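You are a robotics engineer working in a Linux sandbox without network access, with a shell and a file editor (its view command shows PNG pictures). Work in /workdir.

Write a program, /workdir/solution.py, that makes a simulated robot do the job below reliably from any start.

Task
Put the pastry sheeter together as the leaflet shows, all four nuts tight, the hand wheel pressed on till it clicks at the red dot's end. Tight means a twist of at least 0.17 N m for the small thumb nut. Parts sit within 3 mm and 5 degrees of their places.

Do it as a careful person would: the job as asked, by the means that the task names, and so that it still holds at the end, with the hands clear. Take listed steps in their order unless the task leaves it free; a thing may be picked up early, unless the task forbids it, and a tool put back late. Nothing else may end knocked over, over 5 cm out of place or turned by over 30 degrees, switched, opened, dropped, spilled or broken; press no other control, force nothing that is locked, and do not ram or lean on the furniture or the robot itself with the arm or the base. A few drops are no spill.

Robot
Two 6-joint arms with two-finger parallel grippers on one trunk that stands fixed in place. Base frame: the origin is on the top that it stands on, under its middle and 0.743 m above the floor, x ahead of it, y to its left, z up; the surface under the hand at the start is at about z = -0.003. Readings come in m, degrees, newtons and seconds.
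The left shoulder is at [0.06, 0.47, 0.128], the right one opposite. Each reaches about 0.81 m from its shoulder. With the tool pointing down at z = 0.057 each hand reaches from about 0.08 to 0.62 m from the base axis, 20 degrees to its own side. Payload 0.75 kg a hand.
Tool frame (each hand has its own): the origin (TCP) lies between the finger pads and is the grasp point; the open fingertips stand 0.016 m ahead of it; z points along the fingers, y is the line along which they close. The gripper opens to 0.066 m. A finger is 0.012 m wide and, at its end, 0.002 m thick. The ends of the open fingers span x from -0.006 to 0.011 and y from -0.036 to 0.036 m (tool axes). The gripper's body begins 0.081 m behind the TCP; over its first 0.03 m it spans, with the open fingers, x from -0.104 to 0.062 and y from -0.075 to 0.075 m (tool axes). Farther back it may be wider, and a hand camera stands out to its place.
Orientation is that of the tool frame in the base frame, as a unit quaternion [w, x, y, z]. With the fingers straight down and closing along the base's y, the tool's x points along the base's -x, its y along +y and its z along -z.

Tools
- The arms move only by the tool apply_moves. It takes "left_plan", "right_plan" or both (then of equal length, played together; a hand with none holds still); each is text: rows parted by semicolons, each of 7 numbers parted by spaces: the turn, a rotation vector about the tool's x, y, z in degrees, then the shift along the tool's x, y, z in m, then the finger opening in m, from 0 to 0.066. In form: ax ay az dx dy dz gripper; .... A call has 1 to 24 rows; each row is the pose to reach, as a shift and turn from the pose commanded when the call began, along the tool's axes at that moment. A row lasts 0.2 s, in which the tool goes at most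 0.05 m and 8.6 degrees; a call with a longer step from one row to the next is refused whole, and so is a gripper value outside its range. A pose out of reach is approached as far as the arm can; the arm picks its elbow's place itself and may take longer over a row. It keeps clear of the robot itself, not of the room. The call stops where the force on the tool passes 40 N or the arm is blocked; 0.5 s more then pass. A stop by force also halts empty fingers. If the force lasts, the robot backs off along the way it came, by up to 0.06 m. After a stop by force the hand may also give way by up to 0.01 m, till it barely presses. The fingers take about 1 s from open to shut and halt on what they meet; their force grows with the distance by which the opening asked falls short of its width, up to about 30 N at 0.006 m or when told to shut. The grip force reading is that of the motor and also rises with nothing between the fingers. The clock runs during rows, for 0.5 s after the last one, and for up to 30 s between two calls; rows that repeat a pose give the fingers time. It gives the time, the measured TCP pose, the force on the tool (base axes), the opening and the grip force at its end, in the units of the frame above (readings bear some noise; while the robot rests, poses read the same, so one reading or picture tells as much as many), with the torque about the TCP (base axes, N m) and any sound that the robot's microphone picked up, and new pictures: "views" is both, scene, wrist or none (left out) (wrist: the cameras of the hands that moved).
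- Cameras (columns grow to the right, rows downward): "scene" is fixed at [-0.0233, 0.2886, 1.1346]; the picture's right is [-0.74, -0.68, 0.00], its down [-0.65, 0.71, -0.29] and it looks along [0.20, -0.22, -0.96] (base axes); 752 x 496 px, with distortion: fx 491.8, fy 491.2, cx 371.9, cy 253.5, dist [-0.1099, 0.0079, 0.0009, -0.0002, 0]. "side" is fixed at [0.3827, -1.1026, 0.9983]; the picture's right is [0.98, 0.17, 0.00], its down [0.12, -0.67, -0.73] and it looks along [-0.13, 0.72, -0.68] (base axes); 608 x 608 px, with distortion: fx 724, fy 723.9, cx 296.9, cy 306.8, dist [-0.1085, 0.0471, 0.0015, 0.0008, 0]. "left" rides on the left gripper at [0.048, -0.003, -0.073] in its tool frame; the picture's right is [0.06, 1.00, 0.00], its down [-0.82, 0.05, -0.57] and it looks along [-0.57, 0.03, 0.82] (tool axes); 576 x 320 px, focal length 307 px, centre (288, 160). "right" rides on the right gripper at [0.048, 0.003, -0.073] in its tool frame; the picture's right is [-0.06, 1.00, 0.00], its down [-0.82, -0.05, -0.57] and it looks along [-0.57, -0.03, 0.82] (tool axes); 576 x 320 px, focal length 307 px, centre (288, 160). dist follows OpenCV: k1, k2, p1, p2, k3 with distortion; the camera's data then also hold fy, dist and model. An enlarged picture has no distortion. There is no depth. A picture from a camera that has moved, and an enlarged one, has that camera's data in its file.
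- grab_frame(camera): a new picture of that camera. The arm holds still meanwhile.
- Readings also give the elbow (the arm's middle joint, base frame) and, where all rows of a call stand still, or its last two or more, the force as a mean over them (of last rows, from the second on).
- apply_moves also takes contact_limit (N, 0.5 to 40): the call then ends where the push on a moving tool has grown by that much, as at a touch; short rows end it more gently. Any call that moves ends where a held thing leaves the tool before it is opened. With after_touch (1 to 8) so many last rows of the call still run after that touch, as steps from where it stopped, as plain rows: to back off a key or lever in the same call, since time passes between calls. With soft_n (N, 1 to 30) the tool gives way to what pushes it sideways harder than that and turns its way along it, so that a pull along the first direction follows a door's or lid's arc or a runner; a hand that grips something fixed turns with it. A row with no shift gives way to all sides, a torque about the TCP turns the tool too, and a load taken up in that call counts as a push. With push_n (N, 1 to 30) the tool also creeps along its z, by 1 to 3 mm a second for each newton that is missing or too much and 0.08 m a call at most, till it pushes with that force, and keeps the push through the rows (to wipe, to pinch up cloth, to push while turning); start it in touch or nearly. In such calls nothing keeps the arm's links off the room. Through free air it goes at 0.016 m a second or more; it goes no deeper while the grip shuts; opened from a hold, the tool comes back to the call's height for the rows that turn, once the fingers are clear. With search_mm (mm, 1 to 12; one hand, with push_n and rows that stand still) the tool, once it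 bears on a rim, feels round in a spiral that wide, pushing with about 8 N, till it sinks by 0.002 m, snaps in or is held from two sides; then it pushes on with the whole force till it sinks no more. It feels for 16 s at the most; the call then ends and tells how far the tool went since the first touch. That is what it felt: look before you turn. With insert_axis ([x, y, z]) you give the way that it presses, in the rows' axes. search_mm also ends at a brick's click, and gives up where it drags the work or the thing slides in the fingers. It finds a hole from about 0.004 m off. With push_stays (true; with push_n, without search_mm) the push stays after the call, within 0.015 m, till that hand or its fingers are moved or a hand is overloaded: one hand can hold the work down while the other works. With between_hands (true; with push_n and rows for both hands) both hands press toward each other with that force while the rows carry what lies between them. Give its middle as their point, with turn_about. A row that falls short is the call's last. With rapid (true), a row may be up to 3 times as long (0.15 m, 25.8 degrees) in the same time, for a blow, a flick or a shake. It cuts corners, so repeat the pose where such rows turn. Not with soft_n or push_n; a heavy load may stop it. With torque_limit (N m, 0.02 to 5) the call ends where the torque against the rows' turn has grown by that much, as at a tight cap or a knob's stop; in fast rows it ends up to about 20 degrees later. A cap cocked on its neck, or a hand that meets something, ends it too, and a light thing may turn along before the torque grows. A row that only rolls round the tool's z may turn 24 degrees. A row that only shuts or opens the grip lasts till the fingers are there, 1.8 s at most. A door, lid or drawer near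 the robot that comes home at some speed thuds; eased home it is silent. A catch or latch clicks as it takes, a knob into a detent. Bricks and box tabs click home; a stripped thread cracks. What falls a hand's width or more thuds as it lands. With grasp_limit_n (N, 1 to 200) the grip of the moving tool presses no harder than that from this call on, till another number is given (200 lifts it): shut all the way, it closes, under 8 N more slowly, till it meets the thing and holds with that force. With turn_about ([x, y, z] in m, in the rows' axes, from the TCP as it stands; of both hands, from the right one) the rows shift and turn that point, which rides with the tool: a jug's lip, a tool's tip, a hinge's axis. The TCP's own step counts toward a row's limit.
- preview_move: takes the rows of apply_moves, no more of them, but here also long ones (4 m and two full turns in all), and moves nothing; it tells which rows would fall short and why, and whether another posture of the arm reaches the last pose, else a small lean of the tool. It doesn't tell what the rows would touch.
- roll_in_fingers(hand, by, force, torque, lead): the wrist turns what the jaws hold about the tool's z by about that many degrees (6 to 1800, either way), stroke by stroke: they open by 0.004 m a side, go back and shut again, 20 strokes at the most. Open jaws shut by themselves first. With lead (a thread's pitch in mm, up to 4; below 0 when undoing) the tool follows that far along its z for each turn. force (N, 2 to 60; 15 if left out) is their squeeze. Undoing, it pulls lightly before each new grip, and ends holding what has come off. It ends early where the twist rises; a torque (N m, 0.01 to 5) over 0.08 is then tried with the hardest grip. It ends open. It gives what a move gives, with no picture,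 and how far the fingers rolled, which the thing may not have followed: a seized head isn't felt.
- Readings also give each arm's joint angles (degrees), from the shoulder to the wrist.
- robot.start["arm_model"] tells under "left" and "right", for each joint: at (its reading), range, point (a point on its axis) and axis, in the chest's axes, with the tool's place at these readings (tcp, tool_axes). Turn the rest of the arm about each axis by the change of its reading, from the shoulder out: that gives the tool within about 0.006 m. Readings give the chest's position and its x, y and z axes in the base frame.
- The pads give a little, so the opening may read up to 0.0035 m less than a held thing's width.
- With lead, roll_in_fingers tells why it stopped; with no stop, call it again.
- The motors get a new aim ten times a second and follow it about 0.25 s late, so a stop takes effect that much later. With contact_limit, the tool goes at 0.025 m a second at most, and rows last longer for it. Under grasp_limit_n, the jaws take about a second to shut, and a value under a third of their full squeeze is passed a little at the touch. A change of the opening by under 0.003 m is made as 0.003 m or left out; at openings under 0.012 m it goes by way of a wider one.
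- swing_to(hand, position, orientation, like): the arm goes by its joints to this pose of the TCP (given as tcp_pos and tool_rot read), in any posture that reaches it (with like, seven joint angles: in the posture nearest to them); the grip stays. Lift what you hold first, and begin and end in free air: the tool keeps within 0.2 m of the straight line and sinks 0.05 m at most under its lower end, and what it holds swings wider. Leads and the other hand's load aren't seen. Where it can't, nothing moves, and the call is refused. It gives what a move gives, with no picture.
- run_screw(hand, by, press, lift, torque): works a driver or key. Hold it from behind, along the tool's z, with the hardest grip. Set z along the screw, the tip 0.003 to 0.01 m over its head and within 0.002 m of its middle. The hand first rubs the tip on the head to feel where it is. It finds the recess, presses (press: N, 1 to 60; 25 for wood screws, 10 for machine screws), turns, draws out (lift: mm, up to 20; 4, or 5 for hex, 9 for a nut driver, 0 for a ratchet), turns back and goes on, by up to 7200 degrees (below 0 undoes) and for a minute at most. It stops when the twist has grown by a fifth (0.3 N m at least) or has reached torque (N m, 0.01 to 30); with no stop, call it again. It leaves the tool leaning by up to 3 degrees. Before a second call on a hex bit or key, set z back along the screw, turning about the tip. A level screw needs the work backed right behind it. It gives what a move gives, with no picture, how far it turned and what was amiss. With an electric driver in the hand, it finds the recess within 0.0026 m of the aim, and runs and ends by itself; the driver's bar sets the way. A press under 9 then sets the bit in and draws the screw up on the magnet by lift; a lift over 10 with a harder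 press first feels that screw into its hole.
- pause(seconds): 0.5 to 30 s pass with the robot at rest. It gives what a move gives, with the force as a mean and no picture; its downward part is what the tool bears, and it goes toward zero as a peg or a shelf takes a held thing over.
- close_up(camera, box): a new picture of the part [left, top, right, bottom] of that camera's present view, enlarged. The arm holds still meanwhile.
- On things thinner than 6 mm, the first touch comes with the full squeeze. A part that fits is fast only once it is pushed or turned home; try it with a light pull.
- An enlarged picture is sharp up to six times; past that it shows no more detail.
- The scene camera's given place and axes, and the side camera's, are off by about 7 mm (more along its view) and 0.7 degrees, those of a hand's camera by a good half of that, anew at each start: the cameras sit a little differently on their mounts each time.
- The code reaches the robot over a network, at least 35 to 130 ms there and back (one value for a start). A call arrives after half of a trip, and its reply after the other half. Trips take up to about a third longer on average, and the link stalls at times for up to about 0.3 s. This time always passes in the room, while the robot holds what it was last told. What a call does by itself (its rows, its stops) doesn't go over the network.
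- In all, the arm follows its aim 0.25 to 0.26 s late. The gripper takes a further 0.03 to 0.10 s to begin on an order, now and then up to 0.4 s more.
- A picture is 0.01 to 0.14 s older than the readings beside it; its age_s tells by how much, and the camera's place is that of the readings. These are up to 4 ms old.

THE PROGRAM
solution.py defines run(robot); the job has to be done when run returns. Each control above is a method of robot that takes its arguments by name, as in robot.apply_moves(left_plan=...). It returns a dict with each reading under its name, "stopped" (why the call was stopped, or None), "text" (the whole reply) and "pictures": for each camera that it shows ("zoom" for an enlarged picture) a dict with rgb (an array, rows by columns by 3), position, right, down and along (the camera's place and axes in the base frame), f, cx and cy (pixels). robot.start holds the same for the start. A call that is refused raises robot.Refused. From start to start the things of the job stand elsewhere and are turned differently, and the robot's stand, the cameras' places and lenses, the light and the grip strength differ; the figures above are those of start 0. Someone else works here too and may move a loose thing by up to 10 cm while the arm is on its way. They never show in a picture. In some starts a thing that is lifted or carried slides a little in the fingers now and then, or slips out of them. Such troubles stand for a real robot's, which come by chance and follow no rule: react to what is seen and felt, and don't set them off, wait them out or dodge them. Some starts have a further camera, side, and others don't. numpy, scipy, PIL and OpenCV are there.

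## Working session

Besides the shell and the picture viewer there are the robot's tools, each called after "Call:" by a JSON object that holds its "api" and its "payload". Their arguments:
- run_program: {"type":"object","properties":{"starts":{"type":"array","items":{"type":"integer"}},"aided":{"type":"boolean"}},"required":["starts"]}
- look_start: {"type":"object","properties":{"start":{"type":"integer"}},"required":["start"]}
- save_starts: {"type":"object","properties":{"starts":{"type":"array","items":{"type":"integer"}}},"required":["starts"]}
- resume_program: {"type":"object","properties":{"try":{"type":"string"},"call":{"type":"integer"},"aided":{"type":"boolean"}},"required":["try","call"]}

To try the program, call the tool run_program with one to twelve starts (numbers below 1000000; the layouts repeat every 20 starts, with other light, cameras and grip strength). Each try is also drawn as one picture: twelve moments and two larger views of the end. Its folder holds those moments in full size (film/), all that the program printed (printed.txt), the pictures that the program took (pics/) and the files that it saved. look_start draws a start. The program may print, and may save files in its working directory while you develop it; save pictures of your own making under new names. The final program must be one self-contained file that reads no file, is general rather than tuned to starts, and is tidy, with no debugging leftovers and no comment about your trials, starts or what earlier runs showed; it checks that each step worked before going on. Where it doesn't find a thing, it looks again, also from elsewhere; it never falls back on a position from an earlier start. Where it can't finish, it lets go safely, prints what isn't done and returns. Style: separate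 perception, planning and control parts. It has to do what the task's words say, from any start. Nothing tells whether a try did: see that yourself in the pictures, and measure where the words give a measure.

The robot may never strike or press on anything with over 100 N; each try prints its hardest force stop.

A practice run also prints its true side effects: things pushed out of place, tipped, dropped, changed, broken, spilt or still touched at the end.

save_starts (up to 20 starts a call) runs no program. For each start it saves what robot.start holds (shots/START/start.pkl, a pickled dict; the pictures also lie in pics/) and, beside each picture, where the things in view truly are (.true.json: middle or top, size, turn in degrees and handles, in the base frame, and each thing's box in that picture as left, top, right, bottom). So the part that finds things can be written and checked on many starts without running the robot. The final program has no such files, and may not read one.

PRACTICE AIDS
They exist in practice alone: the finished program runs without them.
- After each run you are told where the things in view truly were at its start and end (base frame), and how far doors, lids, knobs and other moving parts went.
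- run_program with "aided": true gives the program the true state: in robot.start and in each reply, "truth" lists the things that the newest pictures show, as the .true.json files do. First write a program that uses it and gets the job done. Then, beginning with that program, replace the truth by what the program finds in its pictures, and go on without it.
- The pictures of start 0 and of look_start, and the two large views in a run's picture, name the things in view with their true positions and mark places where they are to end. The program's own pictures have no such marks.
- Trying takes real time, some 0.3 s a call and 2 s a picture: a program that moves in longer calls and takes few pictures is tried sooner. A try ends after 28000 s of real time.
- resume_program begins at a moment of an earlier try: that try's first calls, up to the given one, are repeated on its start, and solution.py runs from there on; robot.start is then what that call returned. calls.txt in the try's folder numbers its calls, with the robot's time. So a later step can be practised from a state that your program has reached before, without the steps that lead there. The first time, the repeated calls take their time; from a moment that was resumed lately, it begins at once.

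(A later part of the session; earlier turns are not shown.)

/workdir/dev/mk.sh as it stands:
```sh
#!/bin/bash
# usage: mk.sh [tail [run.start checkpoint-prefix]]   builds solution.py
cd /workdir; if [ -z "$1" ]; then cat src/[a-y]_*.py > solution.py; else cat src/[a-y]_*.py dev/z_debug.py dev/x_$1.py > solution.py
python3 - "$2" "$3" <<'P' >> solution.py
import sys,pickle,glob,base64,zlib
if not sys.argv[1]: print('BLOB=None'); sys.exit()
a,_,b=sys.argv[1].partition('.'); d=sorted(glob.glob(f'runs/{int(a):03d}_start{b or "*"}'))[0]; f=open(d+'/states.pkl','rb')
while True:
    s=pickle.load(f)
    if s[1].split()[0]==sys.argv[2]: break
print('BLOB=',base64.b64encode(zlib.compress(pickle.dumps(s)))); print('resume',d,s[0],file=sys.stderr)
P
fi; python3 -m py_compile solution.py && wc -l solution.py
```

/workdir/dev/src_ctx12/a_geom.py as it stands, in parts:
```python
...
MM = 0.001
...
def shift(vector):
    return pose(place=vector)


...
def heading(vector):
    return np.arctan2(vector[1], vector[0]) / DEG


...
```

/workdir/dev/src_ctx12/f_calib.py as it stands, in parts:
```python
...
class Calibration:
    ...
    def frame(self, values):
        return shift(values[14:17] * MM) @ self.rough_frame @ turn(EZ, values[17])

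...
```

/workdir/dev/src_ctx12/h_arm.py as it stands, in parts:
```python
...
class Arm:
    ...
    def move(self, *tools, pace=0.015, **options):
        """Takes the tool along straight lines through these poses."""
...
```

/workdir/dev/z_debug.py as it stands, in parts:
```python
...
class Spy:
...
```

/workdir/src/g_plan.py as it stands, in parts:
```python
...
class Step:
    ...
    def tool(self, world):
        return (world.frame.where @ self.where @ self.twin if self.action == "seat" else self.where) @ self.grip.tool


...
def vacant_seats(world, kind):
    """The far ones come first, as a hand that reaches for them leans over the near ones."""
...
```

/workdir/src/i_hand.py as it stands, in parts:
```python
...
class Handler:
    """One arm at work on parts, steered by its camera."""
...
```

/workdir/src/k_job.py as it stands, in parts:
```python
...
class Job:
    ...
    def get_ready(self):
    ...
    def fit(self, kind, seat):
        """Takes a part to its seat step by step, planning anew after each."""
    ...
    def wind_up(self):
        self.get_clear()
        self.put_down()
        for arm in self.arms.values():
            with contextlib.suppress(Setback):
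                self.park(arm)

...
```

```bash
cd /workdir; cat > dev/x_pan.py <<'E'
_leave=Handler.leave
def leave(s,where):
    a=np.random.default_rng(int(abs(s.arm.tool[0,3])*1e6)).uniform(0,2*np.pi); off=2.8*MM*np.array([np.cos(a),np.sin(a),0])
    s.arm.move(shift(s.frame[:3,:3]@off)@s.arm.tool,pace=0.002,touching=True); print('put off by',(off[:2]/MM).round(1)); _leave(s,where)
Handler.leave=leave
_nu=Handler.nudge
def nu(s,grip,by):
    print('nudge',(by[:2]/MM).round(1),end='; '); _nu(s,grip,by)
Handler.nudge=nu
def run(robot):
    robot=Spy(robot); job=Job(robot); w=job.world
    job.look_for=(lambda f:lambda kinds:f([k for k in kinds if k=='pan']))(job.look_for)
    job.get_ready(); print('leaflet',(w.leaflet.where[:2,3]/MM).round()); job.fit('pan',next(iter(vacant_seats(w,'pan')))); pan=w.seated[0]
    print('final',(pan.where[:2,3]/MM).round(1),'deg %.1f'%heading(pan.where[:3,0]))
    job.wind_up()
E
dev/mk.sh pan; grep -n "def rim_offsets" -A32 src/f_eyes.py
```

```text
3526 solution.py
355:    def rim_offsets(self, place, across):
356-        """For each rim of a tray that the picture shows well, how far it lies off its place along an axis.
357-
358-        Highlights make false edges on steel, so this goes by where grey turns to the
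359-        frame's green. A wall that faces the camera mirrors that green and is left out."""
360-        picture, size, along = self.picture, self.shape.high, EX + EY - across
361-        red, green, _ = cv2.split(picture.rgb.astype(np.float32))
362-        greenness = cv2.GaussianBlur((green - red) / (green + red + 20), (0, 0), 0.8)
363-        eye, offsets = picture.camera[:3, 3], np.linspace(-6, 6, 121) * MM
364-        for outward in (across, -across):
365-            middle = moved(place, size * (outward + EZ) - 0.7 * MM * EZ)
366-            rim = middle + np.outer(np.linspace(-1, 1, 40), (size - 6 * MM) * along)
367-            for (shape, T, grown), aside in itertools.product(self.screens, (-4 * MM, 4 * MM)):
368-                rim = rim[~shape.hides(moved(inverse(T), rim + aside * across), moved(inverse(T), eye), grown)]
369-            trials = rim[picture.holds(picture.pixels(rim), 5), None] + np.outer(offsets, across)
370-            if len(trials) > 10 and (eye - middle) @ outward < 0:
371-                inner, outer = (picture.sample(greenness, picture.pixels(trials + s * 0.7 * MM * outward)) for s in SIDES)
372-                yield offsets[np.argmax((outer - inner).sum(0))]
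373-
374-
375-class Watch:
376-    """The camera of a hand at rest, trained on the frame. All poses here are in the frame."""
377-
378-    def __init__(self, eyes, arm):
379-        self.eyes, self.arm, self.world = eyes, arm, eyes.world
380-        frame, wide = self.world.frame, eyes.hand_picture(arm)
381-        close = eyes.close_to(arm, wide, moved(frame.where, frame.shape.points), 5)
382-        fit = eyes.sight_frame(arm, [wide, close], frame.where, 2.5)
383-        if fit.score < FRAME_SEEN:
384-            self.world.frame_is_sure = False
385-            raise Setback("the frame is not where it was")
386-        self.wide = wide.taken_from(inverse(fit.where) @ wide.camera)
387-
```

Call:
{"api": "run_program", "payload": {"starts": [125,120,122,82,65,91,111,103]}}

```text
start 125: the program ran to its end; ended at 401 s after 248 calls; force stops 0; side effects: none; picture: runs/068_start125/film.png
truly, at the start (base frame, m): sheeter frame middle [0.295, 0.031, 0.06], turned -101.0 degrees; flour pan middle [0.532, 0.327, 0.006], turned 178.0 degrees; brass bearing middle [0.041, -0.212, 0.008], turned 164.0 degrees; brass bearing middle [0.466, 0.041, 0.008], turned -6.0 degrees; blue gap block middle [0.04, -0.092, 0.018], turned -87.0 degrees; blue gap block middle [0.02, -0.322, 0.018], turned -177.0 degrees; black bearing middle [0.272, -0.178, 0.011], turned -19.0 degrees; black bearing middle [0.249, -0.405, 0.011], turned 9.0 degrees; steel drive roller middle [0.237, 0.309, 0.022], turned -21.0 degrees; white upper roller middle [0.302, 0.294, 0.022], turned 159.0 degrees; clamp bar middle [0.346, -0.156, 0.005], turned -104.0 degrees; feed board middle [0.562, 0.192, 0.023], turned 61.0 degrees; clamp bar middle [0.13, -0.197, 0.005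], turned -115.0 degrees; feed board middle [0.529, 0.419, 0.023], turned -156.0 degrees; finger guard middle [0.153, 0.029, 0.022], turned -90.0 degrees; small thumb nut middle [0.272, -0.348, 0.007], turned 99.0 degrees
truly, at the end (base frame, m): sheeter frame middle [0.295, 0.031, 0.06], turned -101.0 degrees; flour pan middle [0.294, 0.031, 0.019], turned -101.0 degrees; brass bearing middle [0.041, -0.212, 0.008], turned 164.0 degrees; brass bearing middle [0.466, 0.041, 0.008], turned -6.0 degrees; blue gap block middle [0.04, -0.092, 0.018], turned -87.0 degrees; blue gap block middle [0.02, -0.322, 0.018], turned -177.0 degrees; black bearing middle [0.272, -0.178, 0.011], turned -19.0 degrees; black bearing middle [0.249, -0.405, 0.011], turned 9.0 degrees; steel drive roller middle [0.237, 0.309, 0.022], turned -21.0 degrees; white upper roller middle [0.302, 0.294, 0.022], turned 159.0 degrees; clamp bar middle [0.346, -0.156, 0.005], turned -104.0 degrees; feed board middle [0.562, 0.192, 0.023], turned 61.0 degrees; clamp bar middle [0.13, -0.197, 0.005], turned -115.0 degrees; feed board middle [0.529, 0.419, 0.023], turned -156.0 degrees; finger guard middle [0.153, 0.029, 0.022], turned -90.0 degrees; small thumb nut middle [0.272, -0.348, 0.007], turned 99.0 degrees
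leaflet [ 406. -199.]
put off by [-1.3 -2.5]
nudge [1.  1.6]; final [ 0.2 -0.5] deg 0.9

start 120: the program ran to its end; ended at 439 s after 284 calls; force stops 0; side effects: none; picture: runs/068_start120/film.png
truly, at the start (base frame, m): sheeter frame middle [0.304, 0.019, 0.057], turned 77.0 degrees; flour pan middle [0.368, 0.251, 0.003], turned 101.0 degrees; brass bearing middle [0.403, -0.157, 0.005], turned -148.0 degrees; brass bearing middle [0.226, -0.429, 0.005], turned -28.0 degrees; blue gap block middle [0.141, -0.154, 0.015], turned 168.0 degrees; blue gap block middle [0.263, -0.53, 0.015], turned 116.0 degrees; black bearing middle [0.543, -0.331, 0.008], turned 10.0 degrees; black bearing middle [0.407, -0.314, 0.008], turned 71.0 degrees; steel drive roller middle [0.111, 0.271, 0.019], turned -34.0 degrees; white upper roller middle [0.171, 0.242, 0.019], turned 146.0 degrees; clamp bar middle [0.307, -0.167, 0.002], turned -83.0 degrees; feed board middle [0.48, 0.247, 0.02], turned 91.0 degrees; clamp bar middle [0.461, -0.159, 0.002], turned -179.0 degrees; feed board middle [0.362, 0.475, 0.02], turned -165.0 degrees; finger guard middle [0.141, -0.023, 0.019], turned -101.0 degrees; small thumb nut middle [0.335, -0.232, 0.004], turned -125.0 degrees
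truly, at the end (base frame, m): sheeter frame middle [0.304, 0.019, 0.057], turned 77.0 degrees; flour pan middle [0.304, 0.019, 0.016], turned 77.0 degrees; brass bearing middle [0.403, -0.157, 0.005], turned -148.0 degrees; brass bearing middle [0.226, -0.429, 0.005], turned -28.0 degrees; blue gap block middle [0.141, -0.154, 0.015], turned 168.0 degrees; blue gap block middle [0.263, -0.53, 0.015], turned 116.0 degrees; black bearing middle [0.543, -0.331, 0.008], turned 10.0 degrees; black bearing middle [0.407, -0.314, 0.008], turned 71.0 degrees; steel drive roller middle [0.111, 0.271, 0.019], turned -34.0 degrees; white upper roller middle [0.171, 0.242, 0.019], turned 146.0 degrees; clamp bar middle [0.307, -0.167, 0.002], turned -83.0 degrees; feed board middle [0.48, 0.247, 0.02], turned 91.0 degrees; clamp bar middle [0.461, -0.159, 0.002], turned -179.0 degrees; feed board middle [0.362, 0.475, 0.02], turned -165.0 degrees; finger guard middle [0.141, -0.023, 0.019], turned -101.0 degrees; small thumb nut middle [0.335, -0.232, 0.004], turned -125.0 degrees
leaflet [482. -77.]
put off by [-0.2 -2.8]
nudge [0.4 2. ]; nudge [1.5 0.4]; final [-0.4 -0.1] deg -0.5

start 122: the program ran to its end; ended at 382 s after 263 calls; force stops 0; side effects: none; picture: runs/068_start122/film.png
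truly, at the start (base frame, m): sheeter frame middle [0.231, 0.03, 0.057], turned -90.0 degrees; flour pan middle [-0.048, 0.152, 0.003], turned -37.0 degrees; brass bearing middle [0.026, -0.091, 0.005], turned 126.0 degrees; brass bearing middle [0.354, -0.073, 0.005], turned -93.0 degrees; blue gap block middle [0.006, -0.174, 0.015], turned 25.0 degrees; blue gap block middle [0.109, -0.092, 0.015], turned 44.0 degrees; black bearing middle [0.337, -0.127, 0.008], turned -75.0 degrees; black bearing middle [0.367, -0.303, 0.008], turned -124.0 degrees; steel drive roller middle [0.16, 0.262, 0.019], turned -8.0 degrees; white upper roller middle [0.224, 0.262, 0.019], turned -8.0 degrees; clamp bar middle [0.178, -0.123, 0.002], turned -61.0 degrees; feed board middle [0.4, 0.254, 0.02], turned -2.0 degrees; clamp bar middle [0.226, -0.253, 0.002], turned -49.0 degrees; feed board middle [0.448, 0.424, 0.02], turned -3.0 degrees; finger guard middle [0.121, 0.051, 0.019], turned -92.0 degrees; small thumb nut middle [0.224, -0.187, 0.004], turned 40.0 degrees
truly, at the end (base frame, m): sheeter frame middle [0.231, 0.03, 0.057], turned -90.0 degrees; flour pan middle [0.231, 0.03, 0.016], turned 90.0 degrees; brass bearing middle [0.026, -0.091, 0.005], turned 126.0 degrees; brass bearing middle [0.354, -0.073, 0.005], turned -93.0 degrees; blue gap block middle [0.006, -0.174, 0.015], turned 25.0 degrees; blue gap block middle [0.109, -0.092, 0.015], turned 44.0 degrees; black bearing middle [0.337, -0.127, 0.008], turned -75.0 degrees; black bearing middle [0.367, -0.303, 0.008], turned -124.0 degrees; steel drive roller middle [0.16, 0.262, 0.019], turned -8.0 degrees; white upper roller middle [0.224, 0.262, 0.019], turned -8.0 degrees; clamp bar middle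 [0.178, -0.123, 0.002], turned -61.0 degrees; feed board middle [0.4, 0.254, 0.02], turned -2.0 degrees; clamp bar middle [0.226, -0.253, 0.002], turned -49.0 degrees; feed board middle [0.448, 0.424, 0.02], turned -3.0 degrees; finger guard middle [0.121, 0.051, 0.019], turned -92.0 degrees; small thumb nut middle [0.224, -0.187, 0.004], turned 40.0 degrees
leaflet [ 428. -132.]
put off by [-2.8 -0.4]
nudge [2.1 0.9]; final [ 0.1 -0.4] deg -0.2

start 82: the program ran to its end; ended at 543 s after 347 calls; force stops 0; side effects: none; picture: runs/068_start82/film.png
truly, at the start (base frame, m): sheeter frame middle [0.231, 0.03, 0.057], turned -90.0 degrees; flour pan middle [-0.048, 0.152, 0.003], turned -37.0 degrees; brass bearing middle [0.026, -0.091, 0.005], turned 126.0 degrees; brass bearing middle [0.354, -0.073, 0.005], turned -93.0 degrees; blue gap block middle [0.006, -0.174, 0.015], turned 25.0 degrees; blue gap block middle [0.109, -0.092, 0.015], turned 44.0 degrees; black bearing middle [0.337, -0.127, 0.008], turned -75.0 degrees; black bearing middle [0.367, -0.303, 0.008], turned -124.0 degrees; steel drive roller middle [0.16, 0.262, 0.019], turned -8.0 degrees; white upper roller middle [0.224, 0.262, 0.019], turned -8.0 degrees; clamp bar middle [0.178, -0.123, 0.002], turned -61.0 degrees; feed board middle [0.4, 0.254, 0.02], turned -2.0 degrees; clamp bar middle [0.226, -0.253, 0.002], turned -49.0 degrees; feed board middle [0.448, 0.424, 0.02], turned -3.0 degrees; finger guard middle [0.121, 0.051, 0.019], turned -92.0 degrees; small thumb nut middle [0.224, -0.187, 0.004], turned 40.0 degrees
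truly, at the end (base frame, m): sheeter frame middle [0.231, 0.03, 0.057], turned -90.0 degrees; flour pan middle [0.231, 0.031, 0.016], turned 90.0 degrees; brass bearing middle [0.026, -0.091, 0.005], turned 126.0 degrees; brass bearing middle [0.354, -0.073, 0.005], turned -93.0 degrees; blue gap block middle [0.006, -0.174, 0.015], turned 25.0 degrees; blue gap block middle [0.109, -0.092, 0.015], turned 44.0 degrees; black bearing middle [0.337, -0.127, 0.008], turned -75.0 degrees; black bearing middle [0.367, -0.303, 0.008], turned -124.0 degrees; steel drive roller middle [0.16, 0.262, 0.019], turned -8.0 degrees; white upper roller middle [0.224, 0.262, 0.019], turned -8.0 degrees; clamp bar middle [0.178, -0.123, 0.002], turned -61.0 degrees; feed board middle [0.4, 0.254, 0.02], turned -2.0 degrees; clamp bar middle [0.226, -0.253, 0.002], turned -49.0 degrees; feed board middle [0.448, 0.424, 0.02], turned -3.0 degrees; finger guard middle [0.121, 0.051, 0.019], turned -92.0 degrees; small thumb nut middle [0.224, -0.187, 0.004], turned 40.0 degrees
leaflet [ 424. -132.]
put off by [-1.5 -2.3]
nudge [1.9 2.6]; final [-0.2  0.2] deg 0.1

start 65: the program ran to its end; ended at 405 s after 242 calls; force stops 0; side effects: none; picture: runs/068_start65/film.png
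truly, at the start (base frame, m): sheeter frame middle [0.295, 0.031, 0.06], turned -101.0 degrees; flour pan middle [0.532, 0.327, 0.006], turned 178.0 degrees; brass bearing middle [0.041, -0.212, 0.008], turned 164.0 degrees; brass bearing middle [0.466, 0.042, 0.008], turned -6.0 degrees; blue gap block middle [0.041, -0.092, 0.018], turned -87.0 degrees; blue gap block middle [0.02, -0.322, 0.018], turned -177.0 degrees; black bearing middle [0.272, -0.178, 0.011], turned -19.0 degrees; black bearing middle [0.249, -0.405, 0.011], turned 9.0 degrees; steel drive roller middle [0.237, 0.309, 0.022], turned -21.0 degrees; white upper roller middle [0.302, 0.295, 0.022], turned 159.0 degrees; clamp bar middle [0.346, -0.155, 0.005], turned -104.0 degrees; feed board middle [0.562, 0.193, 0.023], turned 61.0 degrees; clamp bar middle [0.13, -0.197, 0.005], turned -115.0 degrees; feed board middle [0.529, 0.42, 0.023], turned -156.0 degrees; finger guard middle [0.153, 0.029, 0.022], turned -90.0 degrees; small thumb nut middle [0.272, -0.348, 0.007], turned 99.0 degrees
truly, at the end (base frame, m): sheeter frame middle [0.295, 0.031, 0.06], turned -101.0 degrees; flour pan middle [0.294, 0.032, 0.019], turned -101.0 degrees; brass bearing middle [0.041, -0.212, 0.008], turned 164.0 degrees; brass bearing middle [0.466, 0.042, 0.008], turned -6.0 degrees; blue gap block middle [0.041, -0.092, 0.018], turned -87.0 degrees; blue gap block middle [0.02, -0.322, 0.018], turned -177.0 degrees; black bearing middle [0.272, -0.178, 0.011], turned -19.0 degrees; black bearing middle [0.249, -0.405, 0.011], turned 9.0 degrees; steel drive roller middle [0.237, 0.309, 0.022], turned -21.0 degrees; white upper roller middle [0.302, 0.295, 0.022], turned 159.0 degrees; clamp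 bar middle [0.346, -0.155, 0.005], turned -104.0 degrees; feed board middle [0.562, 0.193, 0.023], turned 61.0 degrees; clamp bar middle [0.13, -0.197, 0.005], turned -115.0 degrees; feed board middle [0.529, 0.42, 0.023], turned -156.0 degrees; finger guard middle [0.153, 0.029, 0.022], turned -90.0 degrees; small thumb nut middle [0.272, -0.348, 0.007], turned 99.0 degrees
leaflet [ 403. -196.]
put off by [ 2.7 -0.9]
nudge [-1.7  1.5]; final [-0.3 -1. ] deg 0.1

start 91: the program ran to its end; ended at 455 s after 317 calls; force stops 0; side effects: none; picture: runs/068_start91/film.png
truly, at the start (base frame, m): sheeter frame middle [0.336, -0.028, 0.052], turned 171.0 degrees; flour pan middle [0.35, 0.391, -0.004], turned -19.0 degrees; brass bearing middle [0.235, -0.141, -0.001], turned 164.0 degrees; brass bearing middle [0.403, -0.179, -0.001], turned 147.0 degrees; blue gap block middle [0.12, -0.197, 0.009], turned 7.0 degrees; blue gap block middle [0.44, -0.341, 0.009], turned 55.0 degrees; black bearing middle [0.321, -0.33, 0.002], turned -158.0 degrees; black bearing middle [0.187, -0.154, 0.002], turned -170.0 degrees; steel drive roller middle [0.145, 0.286, 0.013], turned 177.0 degrees; white upper roller middle [0.21, 0.292, 0.013], turned 177.0 degrees; clamp bar middle [0.065, -0.083, -0.005], turned 25.0 degrees; feed board middle [0.359, 0.149, 0.014], turned -151.0 degrees; clamp bar middle [0.071, -0.256, -0.005], turned 104.0 degrees; feed board middle [0.482, 0.355, 0.014], turned 74.0 degrees; finger guard middle [0.166, 0.084, 0.013], turned -76.0 degrees; small thumb nut middle [0.318, -0.218, -0.002], turned 21.0 degrees
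truly, at the end (base frame, m): sheeter frame middle [0.336, -0.028, 0.052], turned 171.0 degrees; flour pan middle [0.336, -0.029, 0.01], turned -9.0 degrees; brass bearing middle [0.235, -0.141, -0.001], turned 164.0 degrees; brass bearing middle [0.403, -0.179, -0.001], turned 147.0 degrees; blue gap block middle [0.12, -0.197, 0.009], turned 7.0 degrees; blue gap block middle [0.44, -0.341, 0.009], turned 55.0 degrees; black bearing middle [0.321, -0.33, 0.002], turned -158.0 degrees; black bearing middle [0.187, -0.154, 0.002], turned -170.0 degrees; steel drive roller middle [0.145, 0.286, 0.013], turned 177.0 degrees; white upper roller middle [0.208, 0.292, 0.013], turned -3.0 degrees; clamp bar middle [0.065, -0.083, -0.005], turned 25.0 degrees; feed board middle [0.359, 0.149, 0.014], turned -151.0 degrees; clamp bar middle [0.071, -0.256, -0.005], turned 104.0 degrees; feed board middle [0.482, 0.355, 0.014], turned 74.0 degrees; finger guard middle [0.166, 0.084, 0.013], turned -76.0 degrees; small thumb nut middle [0.318, -0.218, -0.002], turned 21.0 degrees
leaflet [473. -55.]
put off by [-2.3  1.6]
nudge [ 1.5 -0.6]; final [0.1 0.5] deg 0.3

start 111: the program ran to its end; ended at 424 s after 281 calls; force stops 0; side effects: none; picture: runs/068_start111/film.png
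truly, at the start (base frame, m): sheeter frame middle [0.336, -0.028, 0.052], turned 171.0 degrees; flour pan middle [0.35, 0.391, -0.004], turned -19.0 degrees; brass bearing middle [0.235, -0.141, -0.001], turned 164.0 degrees; brass bearing middle [0.403, -0.179, -0.001], turned 147.0 degrees; blue gap block middle [0.12, -0.197, 0.009], turned 7.0 degrees; blue gap block middle [0.44, -0.341, 0.009], turned 55.0 degrees; black bearing middle [0.321, -0.33, 0.002], turned -158.0 degrees; black bearing middle [0.187, -0.154, 0.002], turned -170.0 degrees; steel drive roller middle [0.145, 0.286, 0.013], turned 177.0 degrees; white upper roller middle [0.21, 0.292, 0.013], turned 177.0 degrees; clamp bar middle [0.065, -0.083, -0.005], turned 25.0 degrees; feed board middle [0.359, 0.149, 0.014], turned -151.0 degrees; clamp bar middle [0.071, -0.256, -0.005], turned 104.0 degrees; feed board middle [0.482, 0.355, 0.014], turned 74.0 degrees; finger guard middle [0.166, 0.084, 0.013], turned -76.0 degrees; small thumb nut middle [0.318, -0.218, -0.002], turned 21.0 degrees
truly, at the end (base frame, m): sheeter frame middle [0.336, -0.028, 0.052], turned 171.0 degrees; flour pan middle [0.336, -0.028, 0.01], turned 171.0 degrees; brass bearing middle [0.235, -0.141, -0.001], turned 164.0 degrees; brass bearing middle [0.403, -0.179, -0.001], turned 147.0 degrees; blue gap block middle [0.12, -0.197, 0.009], turned 7.0 degrees; blue gap block middle [0.44, -0.341, 0.009], turned 55.0 degrees; black bearing middle [0.321, -0.33, 0.002], turned -158.0 degrees; black bearing middle [0.187, -0.154, 0.002], turned -170.0 degrees; steel drive roller middle [0.145, 0.286, 0.013], turned 177.0 degrees; white upper roller middle [0.21, 0.292, 0.013], turned 177.0 degrees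; clamp bar middle [0.065, -0.083, -0.005], turned 25.0 degrees; feed board middle [0.359, 0.149, 0.014], turned -151.0 degrees; clamp bar middle [0.071, -0.256, -0.005], turned 104.0 degrees; feed board middle [0.482, 0.355, 0.014], turned 74.0 degrees; finger guard middle [0.166, 0.084, 0.013], turned -76.0 degrees; small thumb nut middle [0.318, -0.218, -0.002], turned 21.0 degrees
leaflet [485. -59.]
put off by [-2.3  1.5]
nudge [ 1.5 -0.9]; final [-0.3  0.1] deg 0.3

start 103: the program ran to its end; ended at 453 s after 309 calls; force stops 0; side effects: none; picture: runs/068_start103/film.png
truly, at the start (base frame, m): sheeter frame middle [0.384, 0.044, 0.063], turned 167.0 degrees; flour pan middle [0.47, 0.451, 0.0], turned 83.0 degrees; brass bearing middle [0.32, -0.214, 0.003], turned 20.0 degrees; brass bearing middle [0.316, -0.275, 0.003], turned -168.0 degrees; blue gap block middle [0.501, -0.421, 0.014], turned -37.0 degrees; blue gap block middle [0.273, -0.465, 0.014], turned 132.0 degrees; black bearing middle [0.591, -0.341, 0.006], turned 112.0 degrees; black bearing middle [0.118, -0.096, 0.006], turned -169.0 degrees; steel drive roller middle [0.222, 0.355, 0.019], turned 160.0 degrees; white upper roller middle [0.295, 0.339, 0.019], turned 160.0 degrees; clamp bar middle [0.361, -0.144, -0.001], turned 104.0 degrees; feed board middle [0.472, 0.244, 0.02], turned -128.0 degrees; clamp bar middle [0.46, -0.22, -0.001], turned -49.0 degrees; feed board middle [0.601, 0.451, 0.02], turned -140.0 degrees; finger guard middle [0.198, 0.088, 0.019], turned -109.0 degrees; small thumb nut middle [0.37, -0.232, 0.002], turned 96.0 degrees
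truly, at the end (base frame, m): sheeter frame middle [0.384, 0.044, 0.063], turned 167.0 degrees; flour pan middle [0.383, 0.044, 0.015], turned 167.0 degrees; brass bearing middle [0.32, -0.214, 0.003], turned 20.0 degrees; brass bearing middle [0.316, -0.275, 0.003], turned -168.0 degrees; blue gap block middle [0.501, -0.421, 0.014], turned -37.0 degrees; blue gap block middle [0.273, -0.465, 0.014], turned 132.0 degrees; black bearing middle [0.591, -0.341, 0.006], turned 112.0 degrees; black bearing middle [0.118, -0.096, 0.006], turned -169.0 degrees; steel drive roller middle [0.222, 0.355, 0.019], turned 160.0 degrees; white upper roller middle [0.295, 0.339, 0.019], turned 160.0 degrees; clamp bar middle [0.361, -0.144, -0.001], turned 104.0 degrees; feed board middle [0.472, 0.244, 0.02], turned -128.0 degrees; clamp bar middle [0.46, -0.22, -0.001], turned -49.0 degrees; feed board middle [0.601, 0.451, 0.02], turned -140.0 degrees; finger guard middle [0.198, 0.088, 0.019], turned -109.0 degrees; small thumb nut middle [0.37, -0.232, 0.002], turned 96.0 degrees
leaflet [532. -81.]
put off by [-2.  -1.9]
put off by [ 2.2 -1.8]
nudge [-1.7  1.9]; final [ 1.  -0.6] deg 179.8
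```

```bash
cd /workdir; for s in 91 103 82; do echo == $s; python3 dev/sm.py 68 $s | cut -c1-260; done; cat dev/lr.sh; wc -l runs/068_start91/log.txt
```

```text
== 91
start91 T <174 pan has slipped out of fingers> T T panR:5
== 103
start103 panL:4!e2t0@187 <222 pan does not sit as it should> panL:4
== 82
start82 panL:4
#!/bin/bash
# lr.sh run.start from to [f] : log between two calls
d=$(ls -d /workdir/runs/$(printf %03d ${1%.*})_start${1#*.}); awk -F'[][]' -v a=$2 -v b=$3 '$2+0>=a && $2+0<=b' $d/log.txt | grep -v "${4:-fit#}\|^$\|CHECKPOINT" | tr -s ' ' | sed 's/\[ /[/g; s/ \]/]/g; s/^\[\([0-9]*\) [0-9]*s\]/\1/; s/\. / /g; s/\.\]/]/g; s/0\./\./g' | cut -c1-170
247 runs/068_start91/log.txt
```

```bash
cd /workdir; cat dev/z_debug.py | head -150
```

```text
# ---------------------------------------------------------------- debug harness
import pickle, time, os, traceback, base64, zlib
np.set_printoptions(precision=2, suppress=True, linewidth=200)
class D: keys=set(); f=None; calls=0; n=0; t=0; truth=None; pics=True; depth=0; raw=True
def show(T):
    s=to_step(T); return np.r_[s[:3]/DEG, s[3:]/MM]
def log(*a):
    if D.f is None: D.f=open('log.txt','w')
    print(f'[{D.calls} {D.t:.0f}s]',*a,file=D.f,flush=True)
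class Spy:
    def __init__(s,robot): s.r=robot; s.start=robot.start; s.Refused=robot.Refused; D.truth=robot.start.get('truth')
    def __getattr__(s,n):
        def call(**k):
            try: r=getattr(s.r,n)(**k)
            except s.r.Refused as e: log('REFUSED',n,e); raise
            D.calls+=1; D.t=r.get('time_s',D.t)
            if r.get('truth'): D.truth=r['truth']
            extra=[l for l in r['text'].split('\n') if l.strip() and not l.startswith(('time_s','left_','right_','chest','truth','stops so far')) and 'joints allow' not in l]
            if n not in ('grab_frame','close_up') and (extra or r['stopped']): log('   >',n,' | '.join(extra)[:400],*([np.round(r[h+'_joint angles']) for h in HANDS] if re.search('leant|reach|blocked',r['text']) else []))
            if D.depth: log('    F',np.round(r[D.depth.hand+'_ft_force']),round(np.linalg.norm(D.depth.aim[:3,3]-r[D.depth.hand+'_tcp_pos'])/MM),np.round(r[D.depth.hand+'_tcp_pos'],4)/MM)
            return r
        return call
def overlay(pic, groups, screens=(), up=2):
    im = cv2.resize(pic.rgb, None, fx=up, fy=up, interpolation=cv2.INTER_CUBIC)
    for members, where in groups:
        p,t,rim = visible_edges(pic, members, where, screens)
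        px,n = drawn(pic, where, p, t)
        for a,b,r in zip(px,n,rim):
            d=b[::-1]*(1,-1)*0.8
            cv2.line(im, tuple(((a*up-0.5-d)*16).astype(int)), tuple(((a*up-0.5+d)*16).astype(int)), (255,0,255) if r else (0,255,255), 1, cv2.LINE_AA, 4)
    return im
def save(name,im): cv2.imwrite(name+'.jpg',im[...,::-1],[cv2.IMWRITE_JPEG_QUALITY,85])
_shape_of,_hand_shape,_fingertips=shape_of,hand_shape,fingertips
def _tag(fn,name):
    def g(*a):
        s=fn(*a); s.tag=(name,tuple(x if isinstance(x,(str,int)) else float(x) for x in a)); return s
    return g
shape_of,hand_shape,fingertips=_tag(_shape_of,'shape_of'),_tag(_hand_shape,'hand_shape'),_tag(_fingertips,'fingertips')
def pic_data(p):
    key=zlib.crc32(p.rgb); new=key not in D.keys; D.keys.add(key)
    c=p.camera; return dict(key=key,png=new and cv2.imencode('.jpg',p.rgb,[cv2.IMWRITE_JPEG_QUALITY,96,cv2.IMWRITE_JPEG_SAMPLING_FACTOR,cv2.IMWRITE_JPEG_SAMPLING_FACTOR_444])[1].tobytes(),f=p.f,cx=p.centre[0],cy=p.centre[1],right=c[:3,0],down=c[:3,1],along=c[:3,2],position=c[:3,3])
finger_shape=_tag(finger_shape,'finger_shape')
_locate=locate
def locate(pictures,members,prior,covariance,screens=(),*a,**k):
    fit=_locate(pictures,members,prior,covariance,screens,*a,**k); D.n+=1; D.score=fit.score
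    tag=lambda s:getattr(s,'tag',None)
    log(f'   fit#{D.n} {tag(members[0][0])[1][0]} s={fit.score:.2f}/{fit.closure:.2f} n={fit.count} st={fit.strain:.1f}',show(inverse(prior)@fit.where))
    with open('fits.pkl','ab') as f:
        pickle.dump(dict(n=D.n,pics=[pic_data(p) for p in pictures],members=[(tag(s),T) for s,T in members],prior=prior,cov=covariance,screens=[(tag(s),T,g) for s,T,g in screens if tag(s)],where=fit.where,score=fit.score,truth=D.truth),f)
    return fit
def trace(cls,name,fmt):
    fn=getattr(cls,name)
    def g(*a,**k):
        r=fn(*a,**k); log(fmt(r,*a,**k)); return r
    setattr(cls,name,g)
trace(Job,'inspect',lambda r,s,things:f' IDENT {things[0].kind} {(things[0].middle[:2]*1000).round()} '+(f'face {face_of(r[0])}{"P"*r[0].propped} {(r[0].middle[:2]*1000).round()} {vs_truth(s.world,r[0],inverse(s.world.frame.where)@r[0].where)}' if r else 'NO'))
_is_gone=Eyes.is_gone
def is_gone(s,search,t):
    r=_is_gone(s,search,t); r and log(' GONE',t.kind); return r
Eyes.is_gone=is_gone
def _setback(s,m):
    Exception.__init__(s,m); log('SETBACK',m); D.setbacks=getattr(D,'setbacks',0)+1
    if D.setbacks>9: raise RuntimeError('too many setbacks')
Setback.__init__=_setback
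def lean(T): return angle_between(T[:3,2],-EZ)
TN={'pan':'flour pan','blue block':'blue gap block','steel roller':'steel drive roller','white roller':'white upper roller','bar':'clamp bar','board':'feed board','guard':'finger guard','nut':'small thumb nut','wheel':'hand wheel'}
def vs_truth(world,thing,where):
    """truth minus belief: x y z (mm, frame axes) and yaw"""
    th=D.truth or []; f=[t for t in th if 'frame' in t['name']]; c=[t for t in th if t['name']==TN.get(thing.kind,thing.kind)]
    if not f or not c: return ''
    f=f[0]; W=shift([*f['centre'][:2],f['foot_top_z'][0]+FEET*world.kit.scale])@turn(EZ,f['yaw'])
    m=moved(W@where,thing.shape.middle); t=min(c,key=lambda t:np.linalg.norm(t['centre']-m))
    return 'T'+str(np.r_[W[:3,:3].T@(t['centre']-m)/MM,(t['yaw']-heading((W@where)[:3,0])+45)%90-45].round(1))
trace(Handler,'bring',lambda r,s,goal,*a,**k:f'  z={goal[2,3]/MM:.0f} err {r.round(1)} F {s.arm.force.round(0).astype(int)} slip {show(s.arm.hold@s.arm.grip.tool)[[1,3,5]].round(1)} {vs_truth(s.world,s.arm.held,goal@from_step(r*UNITS)@s.twin)}')
trace(Handler,'post_watch',lambda r,s,*a:f' WATCH from {(s.watch.wide.camera[:3,3]/MM).round(0)}')
for n in ('pick_up','take_over'): trace(Handler,n,lambda r,s,c:f' PICKED {c.thing.kind} w={s.arm.width/MM:.1f}/{c.grip.width/MM:.1f} off {show(s.arm.hold@c.grip.tool).round(1)}')
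for n in ('drop_in','slide_on','screw_down'): trace(Handler,n,lambda r,s,c:f' SEATED {c.thing.kind} {show(inverse(c.where@c.twin)@c.thing.where).round(1)} s={D.score:.2f} ok={int(r is None or r)} {vs_truth(s.world,c.thing,c.where)}')
trace(Job,'look_in_frame',lambda r,s,t,seat:f' RELOOK {t.kind} {show(inverse(seat)@t.where).round(1)}')
_press=Arm.press
def press(s,*a):
    D.depth=s if BLOB else 0
    try: _press(s,*a)
    finally: D.depth=0
Arm.press=press
trace(Arm,'press',lambda r,s,d,n,f:f' PRESSED {s.hand} {-s.force@d:.0f}N clicks {s.clicks} F {s.force.round(0)}')
trace(Handler,'nut_height',lambda r,s,*a:f'  nut at {r:.1f} F {s.arm.force.round(0)}')
trace(Handler,'twist',lambda r,s,n,span,tq:f'   twist {span} {tq} {r}')
_next_step=next_step
def next_step(world,*a,**k):
    t=time.process_time(); c=_next_step(world,*a,**k)
    log('PLAN',c and f'{c.action}: {c.thing.kind} {c.hand} lean {lean((world.frame.where@c.where@c.twin if c.action=="seat" else c.where)@c.grip.tool):.0f} drop {c.drop/MM:.0f} span {c.span:.0f} at {c.where[:3,3]}','%.1fs'%(time.process_time()-t)); return c
def world_state(w):
    th=lambda t:t and (t.kind,t.shape.tag,t.where,t.doubt,t.proof,t.fast,t.propped)
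    return dict(walls=(w.outward,w.extent),level=w.level,scale=w.kit.scale,frame=th(w.frame),leaflet=th(w.leaflet),**{n:[th(t) for t in getattr(w,n)] for n in ('loose','stands','seated')})
def world_from(s,w):
    th=lambda t:t and Thing(t[0],shape_of(*t[1][1]),*t[2:])
    w.outward,w.extent=s.get('walls') or (np.array([s['leaflet'][2][:3,0],EY,-EY]),np.array([s['leaflet'][2][:3,0]@s['leaflet'][2][:3,3]+.195,.56,.6])); w.level=s['level']; w.kit=Kit(s['scale']); w.frame=th(s['frame']); w.leaflet=th(s['leaflet'])
    for n in ('loose','stands','seated'): setattr(w,n,[th(t) for t in s[n]])
    return w
ARM_KEYS='offsets flex mount aim opening'.split()
def checkpoint(job,label):
    st=dict(world=world_state(job.world),corr=job.eyes.corrections,arms={h:({k:getattr(a,k) for k in ARM_KEYS},a.lag.__dict__) for h,a in job.arms.items()})
    job.robot.apply_moves(left_plan=f'0 0 0 0 0 0 {job.arms["left"].opening}',views='both') if False else job.robot.pause(seconds=0.5)
    with open('states.pkl','ab') as f: pickle.dump((D.calls,label,st),f)
    log('CHECKPOINT',D.calls,label,'MB',__import__('resource').getrusage(0).ru_maxrss//1024)
def restore(robot,blob):
    calls,label,st=pickle.loads(zlib.decompress(base64.b64decode(blob)))
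    fake=dict(rgb=np.zeros((8,8,3)),f=1,cx=0,cy=0,right=EX,down=EY,along=EZ,position=EX)
    robot.start=dict(robot.start,pictures={k:fake for k in ('left','right',*st['corr'])})
    job=Job(robot); world_from(st['world'],job.world); job.eyes.corrections=st['corr']; D.calls=calls
    for h,(a,l) in st['arms'].items(): job.arms[h].__dict__.update(a); job.arms[h].lag.__dict__.update(l); job.arms[h].true_lag=copy.deepcopy(job.arms[h].lag); job.arms[h].true_lag.factors[:,0]=0; job.arms[h].true_lag.forget(.4)
    return job
def true_frame(th):
    f=[t for t in th if 'frame' in t['name']][0]
    nom={'sheeter frame':499,'flour pan':207,'steel drive roller':288.3,'white upper roller':268.3,'feed board':226.1,'finger guard':195.2}
    k=sum(sum(t['size']) for t in th if t['name'] in nom)/sum(nom[t['name']] for t in th if t['name'] in nom)*1000
    return shift([*f['centre'][:2],f['foot_top_z'][0]])@turn(EZ,f['yaw']),k
_follow,_learn=Arm.follow,Lag.learn
def follow(s,path,touching=False,**o):
    a=s.joints; D.lag=None; r=_follow(s,path,touching,**o)
    if D.lag:
        with open('moves.pkl','ab') as f: pickle.dump((D.calls,s.hand,a,path[-1],s.joints,len(path),s.force,*D.lag),f)
    return r
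def learn(s,t,se,l): D.lag=(t,se,l,s.expected(t,se)); _learn(s,t,se,l)
Arm.follow,Lag.learn=follow,learn
```

```bash
cd /workdir; dev/lr.sh 68.91 150 262 | head -70; echo ======; dev/lr.sh 68.103 165 250 "^$" | head -70; echo =====;  dev/lr.sh 68.82 60 290 | cut -c1-100| head -70
```

```text
150 IDENT bar [76 -252] face 0 [74 -251] 
150 PLAN pick up: pan left lean 0 drop 0 span 0 at [.34 .39 -.01] 2.0s
173 PICKED pan w=42.9/43.4 off [-.1 -.8 .2 .4 -.3 .8]
173 PLAN set down: pan left lean 0 drop 0 span 0 at [.15 -.05 -.01] 1.5s
174 > apply_moves stopped in row 8 (left hand): the held thing left the tool; the commanded pose is now the measured one
174 SETBACK the pan has slipped out of the fingers
184 IDENT pan [297 275] face 0 [293 273] 
184 PLAN pick up: pan left lean 0 drop 0 span 0 at [.29 .27 -.01] 1.8s
200 PICKED pan w=42.6/43.4 off [1.5 -.4 -.3 -4.1 0 2.8]
200 PLAN set down: pan left lean 2 drop 0 span 0 at [.14 -.07 -.01] 1.5s
210 PLAN pick up: pan right lean 0 drop 0 span 0 at [.14 -.07 -.01] .3s
225 PICKED pan w=42.6/43.4 off [1.5 -3.4 .5 3.5 -.3 1.7]
225 PLAN set down: pan right lean 4 drop 0 span 0 at [.14 -.07 -.01] 1.5s
231 PLAN pick up: pan right lean 0 drop 0 span 0 at [.14 -.07 -.01] .3s
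245 PICKED pan w=42.6/43.4 off [.6 -1.1 -.1 -1.6 -.1 1.7]
245 PLAN seat: pan right lean 1 drop 0 span 0 at [0 0 .01] .1s
250 WATCH from [-8 -278 210]
255 z=128 err [-.3 .8 -.1 1.8 -.3 -0] F [-2 -5 -2] slip [-.6 -3.6 1.7] 
258 z=54 err [.1 -.2 .1 .4 .4 -2.8] F [0 2 0] slip [-.4 -3.7 1.6] 
261 z=17 err [-.7 .5 .1 -2.5 -3 4.5] F [-1 -1 1] slip [-.2 -3.7 1.5] 
======
165 fit#117 pan s=.47/.40 n=205 st=1.3 [.28 .68 .06 -2.11 -.07 1.9]
168 fit#118 frame s=.58/.56 n=1675 st=.7 [-.24 -.28 .06 1.22 -.27 .78]
168 WATCH from [-111 265 217]
169 fit#119 frame s=.43/.50 n=103 st=.6 [.01 .08 .13 -.66 .04 1.22]
170 fit#120 pan s=.65/.78 n=173 st=2.2 [-.5 .26 .16 -2.81 2.38 1.16]
170 fit#121 pan s=.47/.41 n=205 st=.5 [.1 -.04 -.04 .2 0 -.31]
170 fit#122 pan s=.48/.41 n=206 st=.6 [.22 -.16 .13 -1.06 -.06 .71]
170 fit#123 pan s=.66/.78 n=175 st=1.7 [-.47 .41 .12 -1.94 2.39 .68]
170 fit#124 pan s=.65/.77 n=174 st=1.5 [-.33 .29 .37 -2.87 2.44 1.12]
172 fit#125 frame s=.47/.59 n=85 st=.9 [-.07 -.11 -.09 .86 .07 .41]
173 fit#126 pan s=.64/.79 n=170 st=1.2 [.05 .07 .2 -1.6 2.15 -.19]
173 fit#127 pan s=.48/.40 n=206 st=.8 [.14 -.11 -.14 .35 -0 -.48]
173 fit#128 pan s=.47/.40 n=204 st=.4 [.37 -.31 .09 -.1 -.03 -.46]
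173 fit#129 pan s=.65/.81 n=168 st=1.4 [-.33 .37 .28 -1.45 2.13 .22]
173 fit#130 pan s=.65/.81 n=169 st=1.0 [-.05 .11 .52 -1.64 2.19 -.23]
173 z=147 err [.2 -.1 .3 0 -0 -.4] F [-3 5 -2] slip [.6 1.9 -2.9] 
175 fit#131 frame s=.61/.59 n=160 st=.5 [-.04 .04 -.08 -.11 -.35 .35]
176 fit#132 pan s=.46/.51 n=203 st=1.4 [-.5 .16 -.04 -.66 2.24 -.81]
176 fit#133 pan s=.50/.44 n=206 st=.8 [.12 -.06 -.14 .31 -.06 -.49]
176 fit#134 pan s=.50/.42 n=206 st=.4 [.16 -.34 .14 -.17 -.07 -.48]
176 fit#135 pan s=.45/.49 n=202 st=1.6 [.32 .55 -.39 -.5 1.8 -.39]
176 fit#136 pan s=.45/.50 n=206 st=.9 [.42 .31 -.28 -.77 2.21 -.98]
176 z=62 err [.4 -.3 -0 0 .4 -.1] F [0 -1 1] slip [.7 1.7 -3.1] 
178 fit#137 frame s=.71/.71 n=111 st=.8 [.13 -.1 -.08 .43 -0 .05]
179 fit#138 pan s=.56/.63 n=196 st=1.9 [-.92 .23 .04 -1 1.91 -1.23]
179 fit#139 pan s=.55/.38 n=207 st=1.0 [.1 -.01 -.37 .11 .03 -.19]
179 fit#140 pan s=.55/.37 n=206 st=.3 [-.23 -.15 -.1 -.32 .05 -.26]
179 fit#141 pan s=.56/.63 n=194 st=1.7 [-1.09 .21 .25 -.56 1.38 -.67]
179 fit#142 pan s=.58/.64 n=198 st=1.3 [-1.33 .24 .41 -1.01 1.79 -1.22]
179 z=19 err [.5 0 .1 .1 -.2 -.5] F [0 -1 1] slip [.8 1.8 -3.2] 
181 fit#143 frame s=.70/.71 n=124 st=1.0 [.1 -.13 -.19 0 -.24 .02]
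182 fit#144 pan s=.55/.53 n=194 st=1.5 [.12 .12 .04 .87 -1.51 .63]
182 fit#145 pan s=.55/.38 n=204 st=.9 [.02 -.09 -.37 -.01 .06 -0]
182 fit#146 pan s=.55/.45 n=206 st=.4 [-.41 -.32 -.09 -.27 .02 -.28]
182 fit#147 pan s=.52/.63 n=154 st=1.9 [.27 -.12 -.26 -2.21 2.23 -1.91]
182 fit#148 pan s=.52/.49 n=200 st=.5 [-.35 -.33 -.18 -.47 -.38 -.26]
182 z=13 err [-.3 -.1 .3 -.6 -.8 .1] F [-3 6 0] slip [.8 1.7 -3] 
187 fit#149 pan s=.53/.64 n=175 st=5.8 [-.27 -.56 -.69 1.34 5.46 -2.05]
187 fit#150 pan s=.52/.49 n=215 st=3.7 [-.45 -.07 -.09 3.88 2.98 -4.19]
187 SEATED pan [-.2 -.4 -.5 2.5 1.7 .6] s=.52 ok=0 
191 fit#151 frame s=.53/.55 n=1399 st=.4 [-.09 .06 .03 -.89 -.4 -.02]
192 fit#152 pan s=.53/.54 n=240 st=4.8 [-.27 -.99 .07 -1.54 2.77 4.67]
192 fit#153 pan s=.54/.48 n=239 st=3.1 [.97 -2.02 .15 3.49 1.49 -5.91]
192 fit#154 pan s=.52/.52 n=240 st=2.9 [.48 -.36 .03 -1.41 2.93 -3.55]
192 fit#155 pan s=.53/.52 n=242 st=4.6 [.95 .22 .02 -1.23 3 -7.95]
192 RELOOK pan [-.2 -.7 .1 .3 2.2 .4]
195 fit#156 frame s=.47/.45 n=266 st=.6 [-.06 .16 -.14 -.38 -.94 .73]
197 fit#157 frame s=.43/.48 n=245 st=.9 [.12 .01 -.1 .29 -.22 .36]
201 PRESSED left -1N clicks 0 F [0 -2 -1]
206 fit#158 frame s=.54/.60 n=2272 st=.5 [-.05 .01 .04 -.82 -.9 .76]
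207 fit#159 pan s=.57/.66 n=216 st=6.5 [-1.61 -.8 -.46 2.89 3.74 -2.56]
207 fit#160 pan s=.56/.65 n=178 st=4.0 [-2.14 .54 -.24 5.87 3.75 -6.74]
207 fit#161 pan s=.55/.63 n=193 st=4.4 [-3.02 .75 -.18 3.92 3.48 -1.82]
207 fit#162 pan s=.52/.38 n=269 st=4.8 [1.05 1.98 -.15 .69 4.47 -1.12]
207 RELOOK pan [-1.2 -.6 -.3 1.2 3.1 .7]
210 fit#163 frame s=.55/.60 n=272 st=1.2 [-.01 .43 -.27 -2.05 .09 .68]
212 fit#164 frame s=.55/.57 n=238 st=.5 [-.03 -.08 -.04 -.25 .02 .14]
216 PRESSED left 0N clicks 0 F [3 -3 0]
221 fit#165 frame s=.54/.62 n=2309 st=1.1 [-.01 .14 -.21 -2.68 .94 .67]
222 fit#166 pan s=.54/.62 n=229 st=6.9 [-1.35 -1.58 -.29 3.6 3.28 -1.58]
222 fit#167 pan s=.55/.61 n=234 st=3.1 [-1.7 -1.72 -.3 3.76 3.33 -5.79]
222 fit#168 pan s=.54/.60 n=241 st=4.2 [-1.65 -1.56 -.29 3.64 3.32 -1.45]
222 fit#169 pan s=.52/.39 n=266 st=4.0 [.27 2.45 -.09 2.44 3.79 -8.88]
222 RELOOK pan [-1 -1.2 -.2 2.1 2.7 1]
222 PLAN pick up: pan left lean 16 drop 0 span 0 at [.39 .04 .01] .2s
222 SETBACK the pan does not sit as it should
224 fit#170 frame s=.56/.61 n=827 st=.4 [-.02 .03 -.22 -2.28 .98 .53]
226 fit#171 frame s=.50/.48 n=862 st=.5 [.01 -.06 -.01 .2 1.25 .35]
226 PLAN pick up: pan left lean 16 drop 0 span 0 at [.39 .04 .01] .2s
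229 fit#172 pan s=.55/.50 n=158 st=1.8 [.09 .04 .06 -1.63 -1.99 2.46]
=====
85 IDENT white roller [225 263] face 0 [225 263] 
88 IDENT board [448 422] face 0 [450 424] 
94 IDENT board [399 253] face 0 [401 253] 
101 IDENT pan [236 -86] NO
107 IDENT pan [316 -565] NO
116 IDENT pan [187 -470] face 0 [233 -518] 
128 IDENT guard [198 272] NO
138 IDENT guard [206 294] NO
145 IDENT guard [229 -361] NO
148 IDENT wheel [186 -355] face 8 [186 -355] 
151 IDENT blue block [108 -91] face 0 [105 -88] 
154 IDENT blue block [5 -172] face 0 [1 -171] 
157 IDENT nut [285 -184] face 0 [284 -184] 
160 IDENT nut [329 -355] face 0 [328 -356] 
163 IDENT nut [382 -426] face 0 [381 -427] 
166 IDENT nut [222 -186] face 0 [219 -185] 
169 IDENT brass bearing [351 -72] face 0 [350 -72] 
172 IDENT brass bearing [25 -89] face 0 [21 -88] 
175 IDENT black bearing [334 -126] face 0 [333 -125] 
181 IDENT black bearing [364 -302] face 0 [365 -301] 
184 IDENT bar [224 -251] face 0 [223 -250] 
187 IDENT bar [177 -122] face 0 [175 -120] 
187 PLAN None 4.0s
204 IDENT pan [187 -468] NO
210 IDENT pan [314 -565] NO
216 IDENT pan [237 -563] NO
224 IDENT guard [136 250] NO
232 IDENT guard [230 -362] NO
239 IDENT guard [172 -336] NO
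251 IDENT pan [-48 153] face 0 [-48 153] 
254 IDENT guard [121 53] face 1 [121 53] 
254 PLAN pick up: pan left lean 0 drop 0 span 0 at [-.05 .15 -0] .3s
273 PICKED pan w=41.9/42.7 off [.3 -1.3 -.1 -3.2 .7 3.7]
273 PLAN seat: pan left lean 1 drop 0 span 0 at [0 0 .01] .1s
278 WATCH from [320 187 254]
283 z=126 err [.2 .1 -.2 -.3 -.5 -1.7] F [2 -5 0] slip [1.1 -3.6 5.7] 
286 z=53 err [-.1 -0 -.1 -.7 -.1 .3] F [-1 0 1] slip [1.1 -3.4 5.5] 
289 z=17 err [.3 .2 .1 -.4 .1 -.9] F [0 0 1] slip [1.1 -3.5 5.5] 
```

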